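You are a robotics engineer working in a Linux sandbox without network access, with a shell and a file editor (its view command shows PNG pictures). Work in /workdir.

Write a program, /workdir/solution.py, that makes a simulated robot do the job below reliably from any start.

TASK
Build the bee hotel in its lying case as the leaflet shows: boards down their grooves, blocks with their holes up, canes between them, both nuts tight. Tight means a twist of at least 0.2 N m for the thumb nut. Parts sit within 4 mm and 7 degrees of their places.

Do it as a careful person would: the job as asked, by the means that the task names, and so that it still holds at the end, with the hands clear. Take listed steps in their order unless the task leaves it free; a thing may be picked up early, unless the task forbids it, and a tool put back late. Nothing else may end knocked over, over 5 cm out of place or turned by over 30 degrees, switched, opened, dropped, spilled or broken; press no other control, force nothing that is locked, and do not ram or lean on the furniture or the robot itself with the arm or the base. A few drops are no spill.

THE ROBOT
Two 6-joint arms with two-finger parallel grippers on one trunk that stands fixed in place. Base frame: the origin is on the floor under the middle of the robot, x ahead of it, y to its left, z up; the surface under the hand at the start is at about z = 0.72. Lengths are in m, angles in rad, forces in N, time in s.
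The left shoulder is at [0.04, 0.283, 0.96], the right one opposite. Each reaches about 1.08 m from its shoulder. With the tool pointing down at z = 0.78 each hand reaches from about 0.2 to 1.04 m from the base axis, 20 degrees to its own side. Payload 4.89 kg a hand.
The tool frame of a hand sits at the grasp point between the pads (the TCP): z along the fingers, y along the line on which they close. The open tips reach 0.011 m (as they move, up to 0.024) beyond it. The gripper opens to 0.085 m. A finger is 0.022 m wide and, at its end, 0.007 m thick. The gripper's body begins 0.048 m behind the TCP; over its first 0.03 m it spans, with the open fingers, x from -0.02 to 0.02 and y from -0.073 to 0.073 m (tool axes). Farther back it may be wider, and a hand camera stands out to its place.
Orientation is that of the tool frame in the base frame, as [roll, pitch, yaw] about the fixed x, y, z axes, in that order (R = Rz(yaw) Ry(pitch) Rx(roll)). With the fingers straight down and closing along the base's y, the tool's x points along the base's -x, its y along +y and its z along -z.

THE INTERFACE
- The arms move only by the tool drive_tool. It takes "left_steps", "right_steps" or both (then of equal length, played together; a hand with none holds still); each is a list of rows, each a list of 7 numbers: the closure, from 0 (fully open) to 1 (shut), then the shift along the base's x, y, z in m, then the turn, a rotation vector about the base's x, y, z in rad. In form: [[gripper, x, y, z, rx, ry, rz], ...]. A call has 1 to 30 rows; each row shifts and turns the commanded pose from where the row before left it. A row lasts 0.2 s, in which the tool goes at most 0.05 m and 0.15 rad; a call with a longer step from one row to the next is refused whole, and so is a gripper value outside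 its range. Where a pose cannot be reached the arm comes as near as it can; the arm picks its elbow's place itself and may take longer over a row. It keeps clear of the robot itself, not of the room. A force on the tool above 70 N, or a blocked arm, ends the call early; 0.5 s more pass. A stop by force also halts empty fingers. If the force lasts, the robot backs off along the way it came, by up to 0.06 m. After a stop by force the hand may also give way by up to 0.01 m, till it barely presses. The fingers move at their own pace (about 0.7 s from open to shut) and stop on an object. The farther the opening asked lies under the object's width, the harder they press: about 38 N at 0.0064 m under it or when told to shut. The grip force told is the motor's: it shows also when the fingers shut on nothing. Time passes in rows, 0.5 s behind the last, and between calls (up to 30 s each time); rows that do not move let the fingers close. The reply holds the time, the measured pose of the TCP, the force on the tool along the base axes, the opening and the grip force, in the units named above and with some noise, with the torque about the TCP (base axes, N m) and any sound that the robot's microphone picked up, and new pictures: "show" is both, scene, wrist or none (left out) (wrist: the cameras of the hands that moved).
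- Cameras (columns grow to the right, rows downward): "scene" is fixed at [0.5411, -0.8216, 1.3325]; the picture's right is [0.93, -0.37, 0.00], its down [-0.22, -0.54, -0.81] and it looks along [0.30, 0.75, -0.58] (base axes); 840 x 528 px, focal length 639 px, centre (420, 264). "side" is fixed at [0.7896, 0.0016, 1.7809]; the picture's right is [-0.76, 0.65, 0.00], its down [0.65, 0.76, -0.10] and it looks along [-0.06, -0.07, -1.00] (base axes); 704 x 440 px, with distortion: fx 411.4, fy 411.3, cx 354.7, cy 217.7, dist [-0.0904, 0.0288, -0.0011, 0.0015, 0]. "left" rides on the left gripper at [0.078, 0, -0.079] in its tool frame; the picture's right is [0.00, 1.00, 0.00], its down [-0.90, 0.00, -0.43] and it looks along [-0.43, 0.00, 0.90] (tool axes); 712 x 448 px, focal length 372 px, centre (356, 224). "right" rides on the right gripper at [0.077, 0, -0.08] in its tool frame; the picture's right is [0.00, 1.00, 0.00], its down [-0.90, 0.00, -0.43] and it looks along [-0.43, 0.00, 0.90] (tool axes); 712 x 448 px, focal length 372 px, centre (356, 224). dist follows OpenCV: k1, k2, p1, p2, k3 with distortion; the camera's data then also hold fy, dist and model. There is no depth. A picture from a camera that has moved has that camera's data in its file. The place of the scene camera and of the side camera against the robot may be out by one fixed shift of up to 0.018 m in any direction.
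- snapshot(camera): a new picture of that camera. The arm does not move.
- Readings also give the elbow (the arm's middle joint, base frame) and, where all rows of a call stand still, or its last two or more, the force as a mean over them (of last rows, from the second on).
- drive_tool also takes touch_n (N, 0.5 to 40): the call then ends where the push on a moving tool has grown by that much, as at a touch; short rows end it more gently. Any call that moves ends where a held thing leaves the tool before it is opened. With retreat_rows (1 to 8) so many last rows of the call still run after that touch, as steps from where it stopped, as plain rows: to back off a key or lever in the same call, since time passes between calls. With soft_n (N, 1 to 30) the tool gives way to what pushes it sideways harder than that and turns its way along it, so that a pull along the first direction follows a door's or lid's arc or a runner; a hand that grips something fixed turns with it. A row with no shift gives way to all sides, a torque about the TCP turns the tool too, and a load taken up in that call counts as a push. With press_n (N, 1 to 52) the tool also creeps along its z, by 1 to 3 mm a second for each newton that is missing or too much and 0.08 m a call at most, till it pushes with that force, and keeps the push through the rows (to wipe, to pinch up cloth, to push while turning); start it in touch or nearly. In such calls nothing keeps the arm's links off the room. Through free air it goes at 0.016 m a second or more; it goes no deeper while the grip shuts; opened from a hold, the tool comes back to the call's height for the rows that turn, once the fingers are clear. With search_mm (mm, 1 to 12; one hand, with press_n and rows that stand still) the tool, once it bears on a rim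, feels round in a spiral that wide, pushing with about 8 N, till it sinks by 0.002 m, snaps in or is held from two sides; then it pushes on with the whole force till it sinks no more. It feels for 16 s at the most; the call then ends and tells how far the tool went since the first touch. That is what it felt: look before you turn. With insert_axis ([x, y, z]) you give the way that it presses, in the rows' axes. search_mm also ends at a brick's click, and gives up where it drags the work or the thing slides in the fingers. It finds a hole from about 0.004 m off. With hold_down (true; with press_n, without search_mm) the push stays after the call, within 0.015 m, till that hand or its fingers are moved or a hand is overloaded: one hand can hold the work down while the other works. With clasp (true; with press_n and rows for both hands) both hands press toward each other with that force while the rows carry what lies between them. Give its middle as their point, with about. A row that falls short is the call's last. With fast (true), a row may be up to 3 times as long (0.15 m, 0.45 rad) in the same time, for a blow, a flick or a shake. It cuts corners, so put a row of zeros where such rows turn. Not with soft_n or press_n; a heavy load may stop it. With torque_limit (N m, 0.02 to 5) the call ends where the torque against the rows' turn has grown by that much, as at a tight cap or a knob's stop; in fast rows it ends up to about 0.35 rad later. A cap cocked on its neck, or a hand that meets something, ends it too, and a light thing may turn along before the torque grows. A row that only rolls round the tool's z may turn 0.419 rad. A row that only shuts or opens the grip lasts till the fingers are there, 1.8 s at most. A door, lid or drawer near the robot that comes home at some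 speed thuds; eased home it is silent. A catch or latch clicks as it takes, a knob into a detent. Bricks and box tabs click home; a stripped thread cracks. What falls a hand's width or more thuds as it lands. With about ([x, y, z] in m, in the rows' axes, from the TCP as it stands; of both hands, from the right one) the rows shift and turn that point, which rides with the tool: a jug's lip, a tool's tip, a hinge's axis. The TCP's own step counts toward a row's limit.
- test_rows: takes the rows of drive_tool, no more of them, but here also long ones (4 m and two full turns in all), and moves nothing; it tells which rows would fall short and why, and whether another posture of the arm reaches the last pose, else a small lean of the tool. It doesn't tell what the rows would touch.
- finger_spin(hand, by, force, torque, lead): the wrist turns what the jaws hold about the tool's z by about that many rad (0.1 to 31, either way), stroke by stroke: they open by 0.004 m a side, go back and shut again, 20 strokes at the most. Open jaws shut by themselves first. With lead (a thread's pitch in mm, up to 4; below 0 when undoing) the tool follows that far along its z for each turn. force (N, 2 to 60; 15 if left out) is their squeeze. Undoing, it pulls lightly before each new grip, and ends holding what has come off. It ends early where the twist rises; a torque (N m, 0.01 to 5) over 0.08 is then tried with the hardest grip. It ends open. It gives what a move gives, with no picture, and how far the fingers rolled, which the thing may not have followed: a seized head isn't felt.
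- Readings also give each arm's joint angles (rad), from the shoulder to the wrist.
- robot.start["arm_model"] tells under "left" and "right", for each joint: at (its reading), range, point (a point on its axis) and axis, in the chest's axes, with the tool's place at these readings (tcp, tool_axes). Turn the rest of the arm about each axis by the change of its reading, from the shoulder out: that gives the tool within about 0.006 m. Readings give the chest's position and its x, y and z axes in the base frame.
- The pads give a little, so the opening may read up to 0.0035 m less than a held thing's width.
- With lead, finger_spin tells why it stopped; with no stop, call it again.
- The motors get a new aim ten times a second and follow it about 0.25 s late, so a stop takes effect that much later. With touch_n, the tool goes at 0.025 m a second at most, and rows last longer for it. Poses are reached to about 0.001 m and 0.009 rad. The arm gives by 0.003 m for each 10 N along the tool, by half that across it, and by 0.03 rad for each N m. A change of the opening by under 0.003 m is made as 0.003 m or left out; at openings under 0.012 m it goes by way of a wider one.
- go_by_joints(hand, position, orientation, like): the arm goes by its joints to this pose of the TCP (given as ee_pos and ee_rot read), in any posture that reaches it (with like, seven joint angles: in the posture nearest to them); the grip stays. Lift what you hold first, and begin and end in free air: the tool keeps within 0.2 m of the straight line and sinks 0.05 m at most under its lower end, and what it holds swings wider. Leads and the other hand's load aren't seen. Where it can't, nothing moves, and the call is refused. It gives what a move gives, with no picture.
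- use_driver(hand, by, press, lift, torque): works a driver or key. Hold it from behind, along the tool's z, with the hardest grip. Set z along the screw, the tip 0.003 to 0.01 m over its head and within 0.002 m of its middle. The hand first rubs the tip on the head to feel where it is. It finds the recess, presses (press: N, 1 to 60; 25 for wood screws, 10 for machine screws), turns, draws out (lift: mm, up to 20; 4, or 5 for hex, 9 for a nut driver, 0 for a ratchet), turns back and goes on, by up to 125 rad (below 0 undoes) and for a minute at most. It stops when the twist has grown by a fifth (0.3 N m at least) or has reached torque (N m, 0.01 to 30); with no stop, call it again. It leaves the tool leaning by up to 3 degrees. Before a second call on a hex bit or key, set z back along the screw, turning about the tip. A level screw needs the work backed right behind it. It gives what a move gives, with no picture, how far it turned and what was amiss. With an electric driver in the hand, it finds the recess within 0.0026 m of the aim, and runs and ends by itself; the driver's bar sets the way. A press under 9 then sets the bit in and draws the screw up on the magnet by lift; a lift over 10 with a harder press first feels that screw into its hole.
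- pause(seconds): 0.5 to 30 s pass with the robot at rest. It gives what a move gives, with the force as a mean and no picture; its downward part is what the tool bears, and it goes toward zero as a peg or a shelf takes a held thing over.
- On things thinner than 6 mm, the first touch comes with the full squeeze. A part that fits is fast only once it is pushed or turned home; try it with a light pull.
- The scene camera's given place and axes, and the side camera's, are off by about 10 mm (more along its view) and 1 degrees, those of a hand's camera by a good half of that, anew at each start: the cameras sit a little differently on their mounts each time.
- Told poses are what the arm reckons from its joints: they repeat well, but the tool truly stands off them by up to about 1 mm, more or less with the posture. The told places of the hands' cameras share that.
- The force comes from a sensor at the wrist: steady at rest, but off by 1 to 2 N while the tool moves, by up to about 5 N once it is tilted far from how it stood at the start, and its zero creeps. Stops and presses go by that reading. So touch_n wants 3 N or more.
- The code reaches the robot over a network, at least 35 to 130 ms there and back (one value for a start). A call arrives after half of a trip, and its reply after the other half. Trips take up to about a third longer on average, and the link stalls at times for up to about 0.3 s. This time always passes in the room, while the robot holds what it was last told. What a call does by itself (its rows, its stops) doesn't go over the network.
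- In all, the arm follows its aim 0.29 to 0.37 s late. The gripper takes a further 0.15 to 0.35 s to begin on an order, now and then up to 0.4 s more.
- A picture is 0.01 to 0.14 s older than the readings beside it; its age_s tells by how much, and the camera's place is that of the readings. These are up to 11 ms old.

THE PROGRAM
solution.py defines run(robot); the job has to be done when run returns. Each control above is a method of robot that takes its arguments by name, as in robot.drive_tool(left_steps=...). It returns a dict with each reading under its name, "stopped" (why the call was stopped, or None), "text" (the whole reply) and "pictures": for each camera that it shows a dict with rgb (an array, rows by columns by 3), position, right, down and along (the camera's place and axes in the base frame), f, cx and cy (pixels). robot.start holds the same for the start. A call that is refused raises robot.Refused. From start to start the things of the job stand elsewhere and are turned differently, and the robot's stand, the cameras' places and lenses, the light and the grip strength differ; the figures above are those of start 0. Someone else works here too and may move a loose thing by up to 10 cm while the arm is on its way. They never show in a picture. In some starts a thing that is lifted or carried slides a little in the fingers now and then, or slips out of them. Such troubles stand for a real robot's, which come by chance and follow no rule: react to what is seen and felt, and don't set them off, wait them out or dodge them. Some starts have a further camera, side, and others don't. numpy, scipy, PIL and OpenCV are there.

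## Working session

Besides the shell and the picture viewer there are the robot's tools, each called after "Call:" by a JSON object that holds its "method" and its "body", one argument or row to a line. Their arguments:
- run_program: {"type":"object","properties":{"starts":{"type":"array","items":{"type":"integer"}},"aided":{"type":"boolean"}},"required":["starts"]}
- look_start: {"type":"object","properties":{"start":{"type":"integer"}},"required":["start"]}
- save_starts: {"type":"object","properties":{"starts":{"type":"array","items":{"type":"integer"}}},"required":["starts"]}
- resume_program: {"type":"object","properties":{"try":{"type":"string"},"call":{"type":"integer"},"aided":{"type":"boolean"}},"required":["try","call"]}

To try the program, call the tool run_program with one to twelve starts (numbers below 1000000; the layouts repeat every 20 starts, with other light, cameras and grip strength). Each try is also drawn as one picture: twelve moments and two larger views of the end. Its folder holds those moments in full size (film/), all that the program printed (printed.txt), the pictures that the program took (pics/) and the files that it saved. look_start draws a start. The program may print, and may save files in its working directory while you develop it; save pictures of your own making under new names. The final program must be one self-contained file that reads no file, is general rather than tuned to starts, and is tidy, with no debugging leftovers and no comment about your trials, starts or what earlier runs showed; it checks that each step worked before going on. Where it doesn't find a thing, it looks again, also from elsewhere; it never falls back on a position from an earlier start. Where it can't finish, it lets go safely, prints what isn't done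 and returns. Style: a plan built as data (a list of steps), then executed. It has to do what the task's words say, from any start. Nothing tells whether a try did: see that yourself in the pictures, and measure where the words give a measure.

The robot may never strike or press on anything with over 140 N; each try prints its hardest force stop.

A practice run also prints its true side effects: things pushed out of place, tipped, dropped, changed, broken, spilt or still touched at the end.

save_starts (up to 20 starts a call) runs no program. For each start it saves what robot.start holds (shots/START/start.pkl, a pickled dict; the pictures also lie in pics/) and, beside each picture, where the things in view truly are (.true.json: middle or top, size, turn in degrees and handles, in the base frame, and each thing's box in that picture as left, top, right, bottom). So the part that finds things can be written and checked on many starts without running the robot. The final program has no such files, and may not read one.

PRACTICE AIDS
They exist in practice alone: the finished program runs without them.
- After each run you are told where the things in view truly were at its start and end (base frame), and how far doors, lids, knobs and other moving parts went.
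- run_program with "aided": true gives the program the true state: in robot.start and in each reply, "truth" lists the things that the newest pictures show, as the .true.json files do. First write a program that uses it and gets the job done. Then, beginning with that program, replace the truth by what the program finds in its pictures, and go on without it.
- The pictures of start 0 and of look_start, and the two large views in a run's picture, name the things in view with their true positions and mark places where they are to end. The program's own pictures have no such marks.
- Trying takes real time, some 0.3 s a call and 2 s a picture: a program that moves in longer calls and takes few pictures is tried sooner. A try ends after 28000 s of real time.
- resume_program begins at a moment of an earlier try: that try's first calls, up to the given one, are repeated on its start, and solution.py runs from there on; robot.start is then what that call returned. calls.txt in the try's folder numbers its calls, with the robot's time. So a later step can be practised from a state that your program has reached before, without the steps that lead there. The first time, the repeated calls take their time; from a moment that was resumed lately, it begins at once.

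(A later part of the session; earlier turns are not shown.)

```bash
cd /workdir && cat src/00_head.py src/10_shape.py src/15_parts.py
```

```text
"""Builds the bee hotel in its lying case, in the order of the leaflet."""
from collections import namedtuple
from functools import lru_cache, partial

import cv2
import numpy as np
from scipy.spatial.transform import Rotation

MM = 0.001
TABLE = 0.72                      # height of the table top
OPEN = 0.0853                     # widest opening of the fingers
UP = np.array([0.0, 0.0, 1.0])


# ------------------------------------------------------------------------------------------------
# Poses, as 4 x 4 matrices
# ------------------------------------------------------------------------------------------------
def turn(rotation_vector):
    return cv2.Rodrigues(np.asarray(rotation_vector, float))[0]


def frame(rotation=np.eye(3), position=(0, 0, 0)):
    pose = np.eye(4)
    pose[:3, :3], pose[:3, 3] = rotation, position
    return pose


def twist(x):
    return frame(turn(x[3:6]), x[:3])


def flat(x, y, yaw=0.0, z=0.0):
    return frame(turn([0, 0, yaw]), [x, y, z])


def inverse(pose):
    return frame(pose[:3, :3].T, -pose[:3, :3].T @ pose[:3, 3])


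def apply(pose, points):
    return np.asarray(points) @ pose[:3, :3].T + pose[:3, 3]


def shifted(pose, shift):
    return frame(pose[:3, :3], pose[:3, 3] + shift)


def raised(pose, height):
    return shifted(pose, height * UP)


def heading(pose):
    return np.arctan2(pose[1, 0], pose[0, 0])


def rotation_between(start, end):
    return Rotation.from_matrix(end[:3, :3] @ start[:3, :3].T).as_rotvec()


def unit(vector):
    return np.asarray(vector, float) / (np.linalg.norm(vector) + 1e-12)


def wrap(angle):
    return (angle + np.pi) % (2 * np.pi) - np.pi


# ------------------------------------------------------------------------------------------------
# Shapes
# ------------------------------------------------------------------------------------------------
class Shape:
    """Convex solids, which hide and block, and the edges that show in a picture. Sizes are in mm."""

    def __init__(self, spacing=2.5):
        self.spacing = spacing
        self.points, self.tangents = np.zeros((2, 0, 3))
        self.solids, self.barrels = [], []

    @property
    def length(self):
        return max(len(self.points), 1)

    def add(self, points, tangents):
        self.points = np.r_[self.points, np.asarray(points) * MM]
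        self.tangents = np.r_[self.tangents, np.broadcast_to(tangents, np.shape(points))]

    def line(self, start, end, count=None):
        start, end = np.array(start, float), np.array(end, float)
        count = count or max(2, round(np.linalg.norm(end - start) / self.spacing))
        self.add(start + (end - start) * np.linspace(0, 1, count + 2)[1:-1, None], unit(end - start))

    def path(self, corners, z, closed=False):
        for start, end in zip(corners, [*corners[1:], corners[0]] if closed else corners[1:]):
            self.line((*start, z), (*end, z))

    def circle(self, x, y, z, radius, count=None):
        angles = np.linspace(0, 2 * np.pi, count or max(8, round(2 * np.pi * radius / self.spacing)), False)
        cos, sin, zero = np.cos(angles), np.sin(angles), 0 * angles
        self.add(np.c_[x + radius * cos, y + radius * sin, z + zero], np.c_[-sin, cos, zero])

    def prism(self, corners, low, high):
        """A solid over a convex polygon, kept as the planes of its faces and as its corners."""
        corners = np.array(corners, float) * MM
        normals = (np.roll(corners, -1, 0) - corners)[:, ::-1] * [1, -1]
        normals *= np.sign(((corners - corners.mean(0)) * normals).sum(1, keepdims=True))
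        normals /= np.linalg.norm(normals, axis=1, keepdims=True)
        self.solids.append((np.r_[np.c_[normals, np.zeros(len(normals))], [UP, -UP]],
                            np.r_[(normals * corners).sum(1), high * MM, -low * MM],
                            np.array([(*corner, z * MM) for corner in corners for z in (low, high)])))

    def box(self, x0, x1, y0, y1, low, high):
        self.prism([(x0, y0), (x1, y0), (x1, y1), (x0, y1)], low, high)

    def cylinder(self, x, y, radius, low, high, flanks=True):
        angles = np.linspace(0, 2 * np.pi, 12, False)
        self.prism(np.c_[x + radius * np.cos(angles), y + radius * np.sin(angles)], low, high)
        if flanks:
            self.barrels.append((np.array([x, y]) * MM, radius * MM, np.arange(low + 3, high - 1, 4.0) * MM))

    def outline(self, eye):
        """All edge points with their directions, the flanks of cylinders as seen from `eye`."""
        points, tangents = [self.points], [self.tangents]
        for axis, radius, heights in self.barrels:
            offset = eye[:2] - axis
            if np.linalg.norm(offset) > 1.5 * radius:
                for side in (-1, 1):
                    angle = np.arctan2(offset[1], offset[0]) + side * np.arccos(radius / np.linalg.norm(offset))
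                    flank = axis + radius * np.array([np.cos(angle), np.sin(angle)])
                    points.append(np.c_[np.tile(flank, (len(heights), 1)), heights])
                    tangents.append(np.tile(UP, (len(heights), 1)))
        return np.concatenate(points), np.concatenate(tangents)

    def hides(self, points, eye):
        hidden = np.zeros(len(points), bool)
        for normals, levels, _ in self.solids:
            outside = points @ normals.T - levels + 0.15 * MM
            rate = (eye - points) @ normals.T
            crossing = -outside / np.where(np.abs(rate) < 1e-9, 1e-9, rate)
            enter = np.where(rate <= -1e-9, crossing, 0).max(1)
            leave = np.where(rate > -1e-9, crossing, 1).min(1)
            hidden |= np.maximum(enter, 0) < leave
        return hidden

    def distance(self, points):
        """About how far each point is outside the shape; below zero inside it."""
        return np.min([(points @ normals.T - levels).max(1) for normals, levels, _ in self.solids], 0)


class Turned(Shape):
    """A shape at a pose."""

    def __init__(self, base, pose):
        super().__init__()
        self.base, self.pose, spin = base, pose, pose[:3, :3].T
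        self.points, self.tangents = apply(pose, base.points), base.tangents @ spin
        self.solids = [(normals @ spin, levels + normals @ spin @ pose[:3, 3], apply(pose, corners))
                       for normals, levels, corners in base.solids]

    def outline(self, eye):
        points, tangents = self.base.outline(apply(inverse(self.pose), eye))
        return apply(self.pose, points), tangents @ self.pose[:3, :3].T


def rectangle(length, width):
    return [(x * length / 2, y * width / 2) for x, y in ((-1, -1), (1, -1), (1, 1), (-1, 1))]


def tip_reach(gap):
    """How far the finger tips stand beyond the TCP at this opening."""
    return 0.0238 - 0.0572 + np.sqrt(0.0572 ** 2 - (gap / 2 - 0.006) ** 2)


@lru_cache(None)
def finger_shape(gap):
    """The fingers in the tool frame, a little oversized, for what they hide."""
    shape, half, tip = Shape(), gap / 2 / MM, tip_reach(gap) / MM
    for side in (-1, 1):
        shape.box(-12, 12, side * half, side * (half + 9), tip - 40, tip + 1.5)
        shape.box(-13, 13, side * (half + 3), side * (half + 16), tip - 40, tip - 4)
        shape.box(-17, 17, side * (half + 1), side * (half + 33), tip - 56, tip - 35)
        shape.box(-22, 22, side * (0.8 * half + 2), side * 80, tip - 95, tip - 50)
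    return shape


# ------------------------------------------------------------------------------------------------
# The kit. Each shape stands on z = 0; the case has its bottom wall's inner face at y = 0.
# ------------------------------------------------------------------------------------------------
FLOOR, WALL, ROOF, POST, STUD = 8.0, 58.0, 65.0, 50.2, 68.5     # heights in the case, mm
ROOF_HALF = [(0, 190.2), (115.25, 95.35), (107.75, 86.25), (0, 175.7)]
TIMBER_HOLES = [(x, y) for x in (-15, 0, 15) for y in (-9, 9)]
CLAY_HOLES = [(x, y) for x in (-16.5, -5.5, 5.5, 16.5) for y in (-11, 0, 11)]


def mirrored(corners, side):
    return [(side * x, y) for x, y in corners]


def ring(radius, count=12):
    return [(radius * np.cos(angle), radius * np.sin(angle)) for angle in np.linspace(0, 2 * np.pi, count, False)]


def case_shape():
    shape = Shape()
    shape.path([(-96.9, 90), (-96.9, -11.8), (96.9, -11.8), (96.9, 90)], WALL)
    shape.path([(-25.6, 0), (25.6, 0)], WALL)
    shape.box(-97, 97, -12, -5, 0, WALL)
    shape.box(-25.5, 25.5, -12, 0, 0, WALL)
    shape.prism([(-85, 0), (85, 0), (85, 100), (0, 175), (-85, 100)], 0, FLOOR)
    shape.circle(0, 162.1, POST + 0.2, 6.1)
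    shape.cylinder(0, 162, 5.8, 0, POST, False)
    for side in (-1, 1):
        shape.path(mirrored([(25.6, 0), (25.6, -5), (34.4, -5), (34.4, 0), (85, 0), (85, 78.55), (90, 78.55),
                             (90, 91.5), (85, 91.5), (85, 99.6)], side), WALL)
        shape.path(mirrored(ROOF_HALF, side), ROOF)
        shape.prism(mirrored(ROOF_HALF, side), 0, ROOF)
        for x, y in mirrored([(25.6, 0), (34.4, 0), (85, 78.55), (85, 91.5)], side):
            shape.line((x, y, WALL - 30), (x, y, WALL), 6)
        for x0, x1, y0, y1 in (90, 97, -12, 97), (85, 97, 0, 78.5), (85, 90, 91.5, 99.6), (34.5, 97, -12, 0):
            shape.box(side * x0, side * x1, y0, y1, 0, WALL)
        shape.circle(side * 42, 110.05, POST + 0.2, 7)
        shape.circle(side * 42, 110.05, STUD, 2.1)
        shape.cylinder(side * 42, 110, 6.5, 0, POST, False)
        shape.cylinder(side * 42, 110, 2.3, POST, STUD - 0.5, False)
    return shape


def board_shape(length, thickness, grooves=()):
    shape, corners = Shape(), rectangle(length, thickness)
    near = -thickness / 2
    notches = [corner for x in grooves for corner in
               ((x - 4.45, near), (x - 4.45, near + 5), (x + 4.45, near + 5), (x + 4.45, near))]
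    shape.path([corners[0], *notches, *corners[1:]], 49.8, True)
    for side in (-1, 1):
        shape.line((side * length / 2, near, 49.8), (side * length / 2, -near, 49.8), round(length / 7))
        shape.line((side * length / 2, near, 0), (side * length / 2, -near, 0), 10)
        shape.line((-length / 2, side * near, 0), (length / 2, side * near, 0), round(length / 4))
    for start, end in zip(notches, notches[1:]):
        if abs(start[0] - end[0]) < 10:
            shape.line((*start, 49.8), (*end, 49.8), 6)
    for x, y in [*corners, *(corner for corner in notches if corner[1] == near)]:
        shape.line((x, y, 15), (x, y, 49), 8)
    shape.box(-length / 2, length / 2, near + 5, -near, 0, 49.8)
    ends = [corners[0][0], *(x for x, y in notches if y == near), corners[1][0]]
    for x0, x1 in zip(ends[::2], ends[1::2]):
        shape.box(x0, x1, near, -near, 0, 49.8)
    return shape


def rack_shape():
    """The rack, in the frame of the shelf that stands in it."""
    shape = Shape()
    shape.box(-105, 105, -61, 14, -5, 15)
    return shape


def block_shape(holes, radius):
    shape = Shape()
    shape.path(rectangle(49.5, 38.2), 63.4, True)
    shape.path(rectangle(48.8, 37.4), 0, True)
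    for x, y in rectangle(49.0, 37.6):
        shape.line((x, y, 2), (x, y, 62), 14)
    for x, y in holes:
        shape.circle(x, y, 64.2, radius)
    shape.prism(rectangle(49.0, 37.6), 0, 63.5)
    return shape


def cane_shape():
    shape = Shape(2.0)
    shape.circle(0, 0, 66.2, 7.7)
    shape.circle(0, 0, 65.5, 11.7)
    shape.circle(0, 0, 0, 12.3)
    shape.cylinder(0, 0, 12.45, 0, 65.5)
    return shape


def gable_shape():
    shape, corners = Shape(), [(0, 61.2), (81.1, -5.9), (81.1, -16.6), (-81.1, -16.6), (-81.1, -5.9)]
    lug = [(14, -4), (14, 8), (-14, 8), (-14, -4)]
    shape.path(corners, 8.2, True)
    shape.path([(3.75, 14.2), (3.75, 43.8), (-3.75, 43.8), (-3.75, 14.2)], 8.2, True)
    shape.path(lug, 25.7, True)
    for side in (-1, 1):
        shape.circle(side * 42, 0, 8.2, 3.5, 16)
    shape.prism(corners, 0, 8)
    shape.prism(lug, 8, 25.6)
    return shape


def nut_shape():
    shape = Shape()
    for z, radius in (24, 12.15), (22.6, 13), (13.6, 13):
        shape.circle(0, 0, z, radius, 36)
    for z in 2.35, 0:
        shape.circle(0, 0, z, 8.4, 24)
    shape.cylinder(0, 0, 13, 13.6, 22.6)
    for radius, low, high in (12.15, 22.6, 23.9), (5.5, 2.35, 13.6), (8.4, 0, 2.35):
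        shape.cylinder(0, 0, radius, low, high, False)
    return shape


class Kind:
    """A kind of thing. Its upper face, at `level`, has `tone` at the points `face` and is dark at `holes`.

    `period` is the turn after which it looks the same (0 if it is round), `feet` how high it may stand,
    and `gloss` how far its tone goes either way with the light. `contour` are the edges to look for
    first, and `doubts` the shifts and turns by which they may mislead.
    """

    def __init__(self, name, shape, level, tone, face, holes=(), period=2 * np.pi, feet=(0,), gloss=(0, 0, 1e-6)):
        self.name, self.shape, self.period, self.part = name, shape, period, self
        self.level, self.feet, self.tone, self.gloss = level * MM, np.multiply(feet, MM), np.array(tone), np.array(gloss)
        self.face, self.holes = (np.array([(x, y, level) for x, y in points]).reshape(-1, 3) * MM
                                 for points in (face, holes))
        self.corners = np.concatenate([solid[2] for solid in shape.solids])
        self.height, self.radius = self.corners[:, 2].max(), np.linalg.norm(self.corners[:, :2], axis=1).max()
        top = np.abs(shape.points[:, 2] - self.level) < 1 * MM
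        self.contour, self.doubts = (shape.points[top], shape.tangents[top]), [np.eye(4)]

    def likeness(self, tones):
        shine = np.clip((tones - self.tone) @ self.gloss / (self.gloss @ self.gloss), -1, 1)
        spread = np.array([0.07, 0.11, 0.35]) + 0.2 * np.abs(self.tone)
        return np.exp(-0.5 * (((tones - self.tone - shine[..., None] * self.gloss) / spread) ** 2).sum(-1))


class Toppled(Kind):
    """A part that lies on another face than its foot.

    The quarter turn that brings its x upright makes it the kind `better`, whose frame is at `to_better`.
    """

    def __init__(self, how, better, yaw, period, face=None, holes=(), girth=None, tone=None, feet=(0,), slope=0):
        rotation, part = turn([0, np.radians(90 - slope), 0]) @ turn([0, 0, yaw]), better.part
        corners = better.corners @ rotation.T
        self.better, self.size = better, np.ptp(corners, axis=0) / MM
        self.to_better = frame(rotation, self.size * [-0.5, -0.5, 0] * MM - corners.min(0))
        length, width, height = self.size
        face = face or [(x * length, y * width) for x in (-0.4, -0.25, 0, 0.25, 0.4) for y in (-0.2, 0.2)]
        super().__init__(f"{part.name} {how}", Turned(better.shape, self.to_better), height, tone or part.tone,
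                         face, holes, period, feet, part.gloss)
        self.part = part
        if girth:         # what is round shows its outline at half its height
            contour = Shape()
            contour.path(girth, height / 2, True)
            self.contour = contour.points, contour.tangents
            self.doubts = ([flat(x * MM, 0, yaw) for x in (-9, -4.5, 0, 4.5, 9) for yaw in (0, np.pi)] if length > 2 * width
                           else [flat(0, 0, yaw) for yaw in np.arange(0, 6.28, np.pi / 8)])


def toppled_block(block):
    on_side = Toppled("on its side", block, np.pi / 2, 2 * np.pi)
    return [on_side, Toppled("on its narrow side", block, 0, 2 * np.pi),
            Toppled("upside down", on_side, 0, np.pi, list(block.holes[:, 1::-1] / MM))]


def toppled_board(board, yaws):
    on_end = Toppled("on end", board, 0, board.period)
    return [on_end, *(Toppled("lying flat", on_end, yaw, np.pi, feet=(0, 15)) for yaw in yaws)]


def toppled_nut(nut):
    face = [(x, y) for x in (1, 4, 7) for y in (-4, 0, 4)]
    girth = [(12, 13), (0, 13), (0, 5.5), (-9.6, 5.5), (-12, 8.4), (-12, -8.4), (-9.6, -5.5), (0, -5.5), (0, -13), (12, -13)]
    on_rim = Toppled("on its rim", nut, 0, 2 * np.pi, face, girth=girth)
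    return [on_rim, Toppled("on its side", nut, 0, 2 * np.pi, face, girth=girth, slope=19),
            Toppled("upside down", on_rim, 0, 0, ring(5.7), [(0, 0)], tone=(0.0, 0.4, -0.05))]


CASE = Kind("case", case_shape(), ROOF, (-0.44, 0.0, -0.28),
            [(side * 111.5 * k, 183 - 92 * k) for side in (-1, 1) for k in np.linspace(0.05, 0.95, 16)])
SHELF = Kind("shelf", board_shape(177.6, 11.9, (-30, 30)), 49.8, (0.05, 0.1, 0.0),
             [(x, 2) for x in range(-84, 85, 8)], feet=(5, 0))
DIVIDER = Kind("divider", board_shape(87.5, 8.0), 49.8, (0.05, 0.1, 0.0),
               [(x, 0) for x in range(-40, 41, 5)], period=np.pi, feet=(5, 0))
TIMBER = Kind("timber block", block_shape(TIMBER_HOLES, 3.6), 63.8, (-0.02, 0.0, 0.1),
              [(x, y) for x in (-21, -7.5, 7.5, 21) for y in (-14, 0, 14)], TIMBER_HOLES, np.pi)
CLAY = Kind("clay block", block_shape(CLAY_HOLES, 2.7), 63.8, (0.48, 0.03, -0.4),
            [(x, y) for x in (-21, -11, 0, 11, 21) for y in (-5.5, 5.5)], CLAY_HOLES, np.pi)
CANE = Kind("cane", cane_shape(), 66, (-0.03, 0.13, 0.05), ring(10), ring(3, 6), 0)
GABLE = Kind("gable", gable_shape(), 8.2, (0.0, 0.52, -0.1),
             [(side * x, y) for side in (-1, 1) for x, y in ((65, -8), (52, 6), (28, -10), (28, 20), (12, 38))],
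             [(0, y) for y in (24, 29, 34)])
NUT = Kind("nut", nut_shape(), 23.8, (0.08, 0.58, -0.34), ring(8) + ring(3, 4), period=0, gloss=(0.15, 0.26, -0.4))
RACK = Kind("rack", rack_shape(), 15, (0.0, 0.0, 0.0), [])
COUNTS = {CLAY: 2, TIMBER: 2, CANE: 6, GABLE: 1, NUT: 2, SHELF: 1, DIVIDER: 2}
TOPPLED = [*toppled_block(TIMBER), *toppled_block(CLAY), *toppled_nut(NUT),
           *toppled_board(DIVIDER, [np.pi / 2]), *toppled_board(SHELF, [np.pi / 2, -np.pi / 2]),
           Toppled("on its side", CANE, 0, np.pi, girth=rectangle(67, 26), tone=(-0.03, 0.17, 0.05))]


class Thing:
    """A thing of some kind and where it was last seen."""

    def __init__(self, kind, pose, quality=0.0):
        self.kind, self.pose, self.quality = kind, pose, quality

    @property
    def solid(self):
        return self.kind.shape, self.pose

    @property
    def position(self):
        return self.pose[:3, 3]
```

```bash
cd /workdir && cat src/20_vision.py src/25_match.py src/40_arm.py
```

```text
# ------------------------------------------------------------------------------------------------
# Pictures and the fitting of shapes to them
# ------------------------------------------------------------------------------------------------
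def told_pose(picture):
    u, _, v = np.linalg.svd(np.c_[picture["right"], picture["down"], picture["along"]])
    return frame(u @ v, picture["position"])


class Camera:
    """What is learnt about a hand camera: how far it sits off its told place, and the table's tone in it."""

    def __init__(self):
        self.mount, self.table_tone, self.to_tool = np.zeros(6), np.zeros(3, np.float32), np.eye(4)
        self.centred = False


class View:
    """One picture of a hand camera. Its tones are red over green, green over blue and brightness, as logs."""

    def __init__(self, picture, camera, gap):
        self.f = picture["f"]
        self.centre = np.array([picture["cx"], picture["cy"]]) - 0.5
        self.told = told_pose(picture)
        self.camera, self.tool, self.gap = camera, self.told @ camera.to_tool, gap
        red, green, blue = cv2.split(np.log(np.asarray(picture["rgb"], np.float32)[..., :3] + 20))
        self.tones = cv2.GaussianBlur(cv2.merge([red - green, green - blue, (red + green + blue) / 3]), (0, 0), 0.7)

    def pose(self, mount=None):
        return self.told @ twist(self.camera.mount if mount is None else mount)

    def project(self, points, camera=None):
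        camera = self.pose() if camera is None else camera
        local = (points - camera[:3, 3]) @ camera[:3, :3]
        return local[..., :2] / np.maximum(local[..., 2:], 1e-3) * self.f + self.centre

    def on_level(self, pixels, z):
        """Where the rays of these pixels meet the level z."""
        camera = self.pose()
        rays = (np.asarray(pixels, float) - self.centre) / self.f
        rays = rays @ camera[:3, :2].T + camera[:3, 2]
        return camera[:3, 3] + rays * (z - camera[2, 3]) / np.minimum(rays[..., 2:], -1e-3)

    def inside(self, pixels, border=3):
        height, width = self.tones.shape[:2]
        return ((pixels >= border) & (pixels < [width - border, height - border])).all(-1)

    def clear(self):
        """1 where the picture isn't taken up by the fingers, else 0."""
        mask = np.ones(self.tones.shape[:2], np.float32)
        eye = self.pose()
        for _, _, corners in finger_shape(round(self.gap, 3)).solids:
            corners = apply(self.tool, corners)
            if ((corners - eye[:3, 3]) @ eye[:3, 2]).min() > 0.005:
                cv2.fillConvexPoly(mask, cv2.convexHull(self.project(corners).astype(np.int32)), 0)
        return mask

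    def sees(self, points, things):
        """Which points are in the picture and hidden neither by the things nor by the fingers."""
        eye = self.pose()[:3, 3]
        seen = self.inside(self.project(points))
        for shape, pose in [*things, (finger_shape(round(self.gap, 3)), self.tool)]:
            if seen.any():
                back = inverse(pose)
                seen[seen] = ~shape.hides(apply(back, points[seen]), apply(back, eye))
        return seen

    def tones_at(self, pixels):
        """The tones at these pixels, against that of the table."""
        return sample(self.tones, pixels) - self.camera.table_tone


def sample(image, pixels):
    flat = pixels.reshape(-1, pixels.shape[-2], 2).astype(np.float32)
    values = cv2.remap(image, flat[..., 0], flat[..., 1], cv2.INTER_LINEAR, borderMode=cv2.BORDER_REPLICATE)
    return values.reshape(pixels.shape[:-1] + image.shape[2:])


class Edges:
    """The edges found in a picture near those that a shape would show at a pose."""

    def __init__(self, view, shape, pose, others, reach):
        points, tangents = shape.outline(apply(inverse(pose), view.pose()[:3, 3]))
        world = apply(pose, points)
        seen = view.sees(world, [(shape, pose), *others])
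        self.view, self.points, self.share = view, points[seen], seen.sum() / shape.length
        pixels = view.project(world[seen])
        along = view.project(world[seen] + 1e-4 * tangents[seen] @ pose[:3, :3].T) - pixels
        along /= np.linalg.norm(along, axis=1, keepdims=True) + 1e-9
        self.normals = along[:, ::-1] * [1, -1]
        self.strength, self.offsets, self.targets = np.zeros((3, len(pixels)))
        if not len(pixels):
            return
        steps = np.arange(-reach - 1, reach + 1.01, 0.5)
        across = pixels[:, None] + steps[:, None] * self.normals[:, None]
        profile = sum(sample(view.tones, across + k * along[:, None]) for k in (-1.2, 0, 1.2)) / 3
        slope = np.linalg.norm(profile[:, 2:] - profile[:, :-2], axis=2)
        before, middle, after = slope[:, :-2], slope[:, 1:-1], slope[:, 2:]
        peaks = np.where((middle >= before) & (middle > after), middle, 0)
        best = (np.sqrt(peaks) * np.exp(-0.5 * (steps[2:-2] / reach) ** 2)).argmax(1)
        at = np.arange(len(best)), best
        shift = 0.25 * (before[at] - after[at]) / np.minimum(before[at] - 2 * middle[at] + after[at], -1e-6)
        self.offsets = steps[2:-2][best] + np.clip(shift, -0.25, 0.25)
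        self.targets = (pixels * self.normals).sum(1) + self.offsets
        self.strength = np.clip((peaks[at] - 0.009) / 0.035, 0, 1)

    def misfit(self, pose, mount=None):
        pixels = self.view.project(apply(pose, self.points), self.view.pose(mount))
        return (pixels * self.normals).sum(1) - self.targets

    def support(self):
        """The share of the visible outline that lies on an edge of the picture."""
        if len(self.points) < 12:
            return 0.0
        return float(np.mean(self.strength * np.exp(-0.5 * (self.offsets / 1.0) ** 2)))


def robust_solve(misfit, x, weights, spread, scale):
    """Least squares that disregards outliers; `spread` is how far each unknown may be from zero."""
    x, spread = np.array(x, float), np.asarray(spread, float)
    for _ in range(3):
        residual = misfit(x)
        jacobian = np.stack([(misfit(x + 1e-5 * e) - residual) / 1e-5 for e in np.eye(len(x))], 1)
        weighted = jacobian.T * weights / (1 + (residual / scale) ** 2) ** 2
        normal = weighted @ jacobian + np.diag(spread ** -2.0)
        x -= np.linalg.solve(normal, weighted @ residual + x / spread ** 2)
    return x


def on_table(pose, x):
    """A pose shifted by x[0], x[1] and turned about the vertical by x[2]."""
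    return frame(turn([0, 0, x[2]]) @ pose[:3, :3], pose[:3, 3] + [x[0], x[1], 0])


def freely(pose, x):
    return pose @ twist(x)


def fit(shape, pose, views, others=(), reaches=(6, 4, 2.5, 1.5), vary=on_table, spread=(0.02, 0.02, 0.5)):
    """Moves a shape onto the edges of the pictures. Returns its pose, its support and the share seen."""
    x = np.zeros(len(spread))
    for reach in reaches:
        found = [Edges(view, shape, vary(pose, x), others, reach) for view in views]
        weights = np.concatenate([edges.strength for edges in found])
        if len(weights) < 12:
            return pose, 0.0, 0.0
        x = robust_solve(lambda y: np.concatenate([edges.misfit(vary(pose, y)) for edges in found]),
                         x, weights, spread, 0.6 * reach)
    found = [Edges(view, shape, vary(pose, x), others, 2) for view in views]
    shares = np.array([edges.share for edges in found])
    support = np.dot([edges.support() for edges in found], shares) / max(shares.sum(), 1e-6)
    return vary(pose, x), support, shares.max()


def best_fit(shape, poses, *how, **options):
    """The best supported of the fits that begin at these poses."""
    return max((fit(shape, pose, *how, **options) for pose in poses), key=lambda result: result[1])


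def quality_of(thing):
    return thing.quality


def darkness(tones):
    return np.clip((-tones[..., 2] - 0.4) / 0.4, 0, 1)


class TopView:
    """A picture redrawn as seen from above at one height, with the direction of its edges."""

    def __init__(self, view, z, step, centre=None, radius=0.0):
        height, width = view.tones.shape[:2]
        corners = view.on_level([(0, 0), (width, 0), (0, height), (width, height)], z)[:, :2]
        if centre is None:
            centre, radius = view.pose()[:2, 3], 0.42
        low = np.maximum(corners.min(0), np.array(centre[:2]) - radius)
        high = np.maximum(np.minimum(corners.max(0), np.array(centre[:2]) + radius), low + 4 * step)
        self.origin, self.step = low, step
        xs, ys = np.meshgrid(np.arange(low[0], high[0], step), np.arange(low[1], high[1], step))
        pixels = view.project(np.dstack([xs, ys, np.full_like(xs, z)]))
        self.valid = (view.inside(pixels) * sample(view.clear(), pixels)).astype(np.float32)
        self.tones = view.tones_at(pixels)
        smooth = cv2.GaussianBlur(self.tones, (0, 0), 0.6)
        dx, dy = (cv2.Sobel(smooth, cv2.CV_32F, k, 1 - k) / 8 for k in (1, 0))
        cos, sin = (dx * dx - dy * dy).sum(2), 2 * (dx * dy).sum(2)
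        power = np.hypot(cos, sin) + 1e-9
        weight = np.clip((np.sqrt(power) - 0.007) / 0.03, 0, 1) * self.valid / power
        self.edges = [cos * weight, sin * weight]

    def mean_at(self, image, points, weights=1.0):
        """For each cell, the mean of the image over a pattern of points laid around that cell."""
        cells = np.round(points[:, :2] / self.step).astype(int)
        low = np.minimum(cells.min(0), 0)
        kernel = np.zeros((np.maximum(cells.max(0), 0) - low + 1)[::-1], np.float32)
        np.add.at(kernel, tuple((cells - low).T[::-1]), weights / len(points))
        return cv2.filter2D(image, -1, kernel, anchor=tuple(map(int, -low)), borderType=cv2.BORDER_CONSTANT)

    def matches(self, kind, yaws, least):
        """Peaks (score, x, y, yaw) where a kind's contour meets edges, with the right tones inside."""
        points, tangents = kind.contour
        likeness = (kind.likeness(self.tones) * self.valid).astype(np.float32)
        dark = darkness(self.tones) * self.valid
        if likeness.sum() * self.step ** 2 < 1e-4:
            return []
        best, best_yaw = np.zeros((2,) + likeness.shape, np.float32)
        for yaw in yaws:
            spin = turn([0, 0, yaw]).T
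            normal = 2 * (np.arctan2(tangents[:, 1], tangents[:, 0]) + yaw) + np.pi
            score = (self.mean_at(self.edges[0], points @ spin, np.cos(normal))
                     + self.mean_at(self.edges[1], points @ spin, np.sin(normal)))
            score *= self.mean_at(likeness, kind.face @ spin)
            if len(kind.holes):
                score *= self.mean_at(dark, kind.holes @ spin)
            best_yaw[score > best] = yaw
            best = np.maximum(best, score)
        rows, columns = np.nonzero((best > least) & (best >= cv2.dilate(best, np.ones((9, 9)))))
        return sorted(((best[r, c], *(self.origin + np.array([c, r]) * self.step), best_yaw[r, c])
                       for r, c in zip(rows, columns)), reverse=True)


def tone_match(kind, pose, view, others=()):
    """How well the picture has the tones of a kind's upper face at a pose, from 0 to 1."""
    match = 1.0
    for points, test in (kind.face, kind.likeness), (kind.holes, darkness):
        world = apply(pose, points + 0.5 * MM * UP)
        world = world[view.sees(world, [(kind.shape, pose), *others])]
        if len(world):
            match *= test(view.tones_at(view.project(world))).mean()
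    return match


def judge(kind, pose, views, others=(), **options):
    """Fits a thing to the pictures, starting at a pose. Its quality tells how sure it is that it is there."""
    pose, support, share = fit(kind.shape, pose, views, others, **options)
    tones = max(tone_match(kind, pose, view, others) for view in views)
    return Thing(kind, pose, support * min(1.0, tones / 0.5) * min(1.0, share / 0.4))


def agreed(kind, pose, views, others):
    """A thing fitted to pictures from several sides, with the mean quality of those in which it is in sight."""
    views = [view for view in views if view.sees(apply(pose, kind.face), others).mean() > 0.6]
    if not views:
        return Thing(kind, pose, np.nan)
    poses = [fit(kind.shape, pose, views, others)[0]]
    if isinstance(kind, Toppled) and len(views) > 1:      # it may rest on something
        poses.append(fit(kind.shape, poses[0], views, others, vary=freely, spread=[0.01] * 3 + [0.1] * 3)[0])
    qualities = [np.mean([judge(kind, pose, [view], others, reaches=(3, 2, 1.5)).quality for view in views]) - doubt
                 for pose, doubt in zip(poses, (0.0, 0.06))]
    return Thing(kind, poses[np.argmax(qualities)], max(qualities) - 0.1 * (len(views) == 1))


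def is_table(tones):
    return np.abs(tones[..., :2]).max(-1) < 0.09


def stands_free(thing, view, others):
    """How sure it is, by the table that shows around it, that a thing isn't a drawing or a part of another."""
    points = np.c_[ring(thing.kind.radius + 0.012, 24), np.zeros(24)] + [*thing.position[:2], TABLE]
    points = points[view.sees(points, [thing.solid, *others])]
    return min(1.0, 0.4 + 1.5 * is_table(view.tones_at(view.project(points))).mean()) if len(points) > 3 else 1.0


def spot(kind, view, centre=None, radius=0.0, others=(), foot=None):
    """The things of a kind that a picture seems to show, the surest first."""
    step, z = 0.0016 if kind.radius < 0.06 else 0.0026, TABLE + (kind.feet[0] if foot is None else foot)
    top = TopView(view, z + np.median(kind.contour[0][:, 2]), step, centre, radius + kind.radius)
    yaws = np.arange(0, kind.period, 1.8 * step / kind.radius) if kind.period else [0.0]
    found = [max((judge(kind, flat(x, y, yaw, z) @ doubt, [view], others) for doubt in kind.doubts), key=quality_of)
             for _, x, y, yaw in top.matches(kind, yaws, 0.08)[:4 if kind.part is not kind else 10]]
    for thing in found if kind is NUT else ():
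        thing.quality *= stands_free(thing, view, others)
    return sorted(found, key=quality_of, reverse=True)


# ------------------------------------------------------------------------------------------------
# The arms
# ------------------------------------------------------------------------------------------------
FINGERS_DOWN = np.diag([-1.0, 1.0, -1.0])     # the tool's axes with the camera toward the robot


def tool_pose(position, yaw=0.0, lean=(0, 0, 0)):
    return frame(turn(lean) @ turn([0, 0, yaw]) @ FINGERS_DOWN, position)


def lean_and_yaw(tool):
    axis = np.cross(-UP, tool[:3, 2])
    lean = unit(axis) * np.arctan2(np.linalg.norm(axis), -tool[2, 2])
    return lean, heading(turn(-lean) @ tool[:3, :3] @ FINGERS_DOWN)


class Arm:
    """One arm with its hand and camera. `pose` is the tool's measured pose; the next move counts from `aim`."""

    LINKS = (0.425, 0.3922)       # upper arm and forearm
    WRIST = (0.1333, 0.0997, 0.2422)   # sideways, outward and along the tool
    ROLL_LIMIT = 2.98

    def __init__(self, robot, name):
        self.robot, self.name = robot, name
        self.side = 1 if name == "left" else -1
        self.root = np.array(robot.start["chest position"]) + robot.start["arm_model"][name]["point"][0]
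        self.camera = Camera()
        self.opening = OPEN
        self.read(robot.start)
        if name in robot.start["pictures"]:
            self.camera.to_tool = inverse(told_pose(robot.start["pictures"][name])) @ self.pose

    def read(self, reply):
        self.aim = self.pose = frame(Rotation.from_euler("xyz", reply[self.name + "_ee_rot"]).as_matrix(),
                                     reply[self.name + "_ee_pos"])
        self.gap = reply[self.name + "_finger_gap"]
        self.squeeze = reply[self.name + "_grip_force"]
        self.force = np.array(reply[self.name + "_force"])
        self.torque = np.array(reply[self.name + "_wrist_torque"])
        self.stopped = reply["stopped"]
        self.text = reply["text"]

    def posture(self, tool):
        """For a pose of the tool: the reach left over, the last joint's angle and the forearm's end."""
        sideways, outward, along = self.WRIST
        wrist = tool[:3, 3] - along * tool[:3, 2] - self.root
        bearing = np.arctan2(wrist[1], wrist[0]) + self.side * np.arcsin(
            min(1.0, sideways / np.hypot(wrist[0], wrist[1])))
        left = np.array([-np.sin(bearing), np.cos(bearing), 0.0])
        out = unit(np.cross(tool[:3, 2], left))
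        end = wrist - outward * out + self.side * sideways * left
        roll = np.arctan2(np.cross(-out, tool[:3, 0]) @ -tool[:3, 2], -out @ tool[:3, 0])
        return sum(self.LINKS) - np.linalg.norm(end), roll, end + self.root

    def reaches(self, tool):
        spare, roll, _ = self.posture(tool)
        return spare > 0.006 and abs(roll) < self.ROLL_LIMIT

    def within_reach(self, tool):
        """The pose, drawn back toward the shoulder as far as the reach calls for."""
        spare, _, end = self.posture(tool)
        return shifted(tool, unit((end - self.root) * [1, 1, 0]) * 1.1 * min(0.0, spare - 0.007))

    def between(self, start, end, step, turn_step):
        """Poses from start to end; the hand rolls the way that its last joint allows."""
        (lean0, yaw0), (lean1, yaw1) = lean_and_yaw(start), lean_and_yaw(end)
        roll = self.posture(end)[1] - self.posture(start)[1]
        spin = roll + wrap(yaw1 - yaw0 - roll)
        count = int(np.ceil(max(np.linalg.norm(end[:3, 3] - start[:3, 3]) / step,
                                (abs(spin) + np.linalg.norm(lean1 - lean0)) / turn_step, 1e-3)))
        return [tool_pose(start[:3, 3] + k * (end[:3, 3] - start[:3, 3]), yaw0 + k * spin,
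                          lean0 + k * (lean1 - lean0)) for k in np.linspace(0, 1, count + 1)[1:]]

    def drive(self, poses, **options):
        """Takes the tool through these poses, one a row. Returns whether it went all the way."""
        closure = float(np.clip(1 - self.opening / OPEN, 0, 1))
        for first in range(0, len(poses), 30):
            way = [self.aim, *poses[first:first + 30]]
            rows = [[closure, *map(float, b[:3, 3] - a[:3, 3]), *map(float, rotation_between(a, b))]
                    for a, b in zip(way, way[1:])]
            self.read(self.robot.drive_tool(**{self.name + "_steps": rows}, **options))
            if self.stopped or "short" in self.text:
                return False
            if "press_n" not in options:
                self.aim = way[-1]
        return True

    def trim(self):
        """Lets the next move count from where the tool truly rests. Turns within the wrist's play are let be."""
        rotation = self.aim[:3, :3] if np.linalg.norm(rotation_between(self.aim, self.pose)) < 0.009 else self.pose[:3, :3]
        ahead = np.array([0, 0, 0.05])
        self.aim = frame(rotation, apply(self.pose, ahead) - rotation @ ahead)

    def move(self, *targets, step=0.04, rest=0, **options):
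        poses = [self.aim]
        for target in targets:
            poses += self.between(poses[-1], target, step, 0.135)
        return self.drive(poses[1:] + [poses[-1]] * rest, **options)

    def set_fingers(self, opening):
        self.opening = opening
        self.drive([self.aim])

    def spin(self, angle, torque, pitch):
        """Turns what is between the fingers, following its thread. Returns whether it got tight."""
        self.read(self.robot.finger_spin(hand=self.name, by=float(angle), torque=torque, lead=pitch / MM))
        self.opening = self.gap
        return "torque asked for" in self.text

    def look(self):
        view = View(self.robot.snapshot(camera=self.name)["pictures"][self.name], self.camera, self.gap)
        self.pose = view.tool
        self.trim()
        return view

    def viewpoint(self, point, yaw, height, offset=(0.02, 0.0)):
        """A pose from which the camera sees the point, leaning as far as the reach calls for."""
        upright = tool_pose(point, yaw) @ frame(position=(-offset[0], -offset[1], -height))
        axis = unit(np.cross(-UP, np.array(point) - self.root))
        for angle in np.arange(0, 0.7, 0.03):
            pose = frame(turn(angle * axis), point) @ frame(position=-np.array(point)) @ upright
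            if self.posture(pose)[0] > 0.012:
                break
        return pose
```

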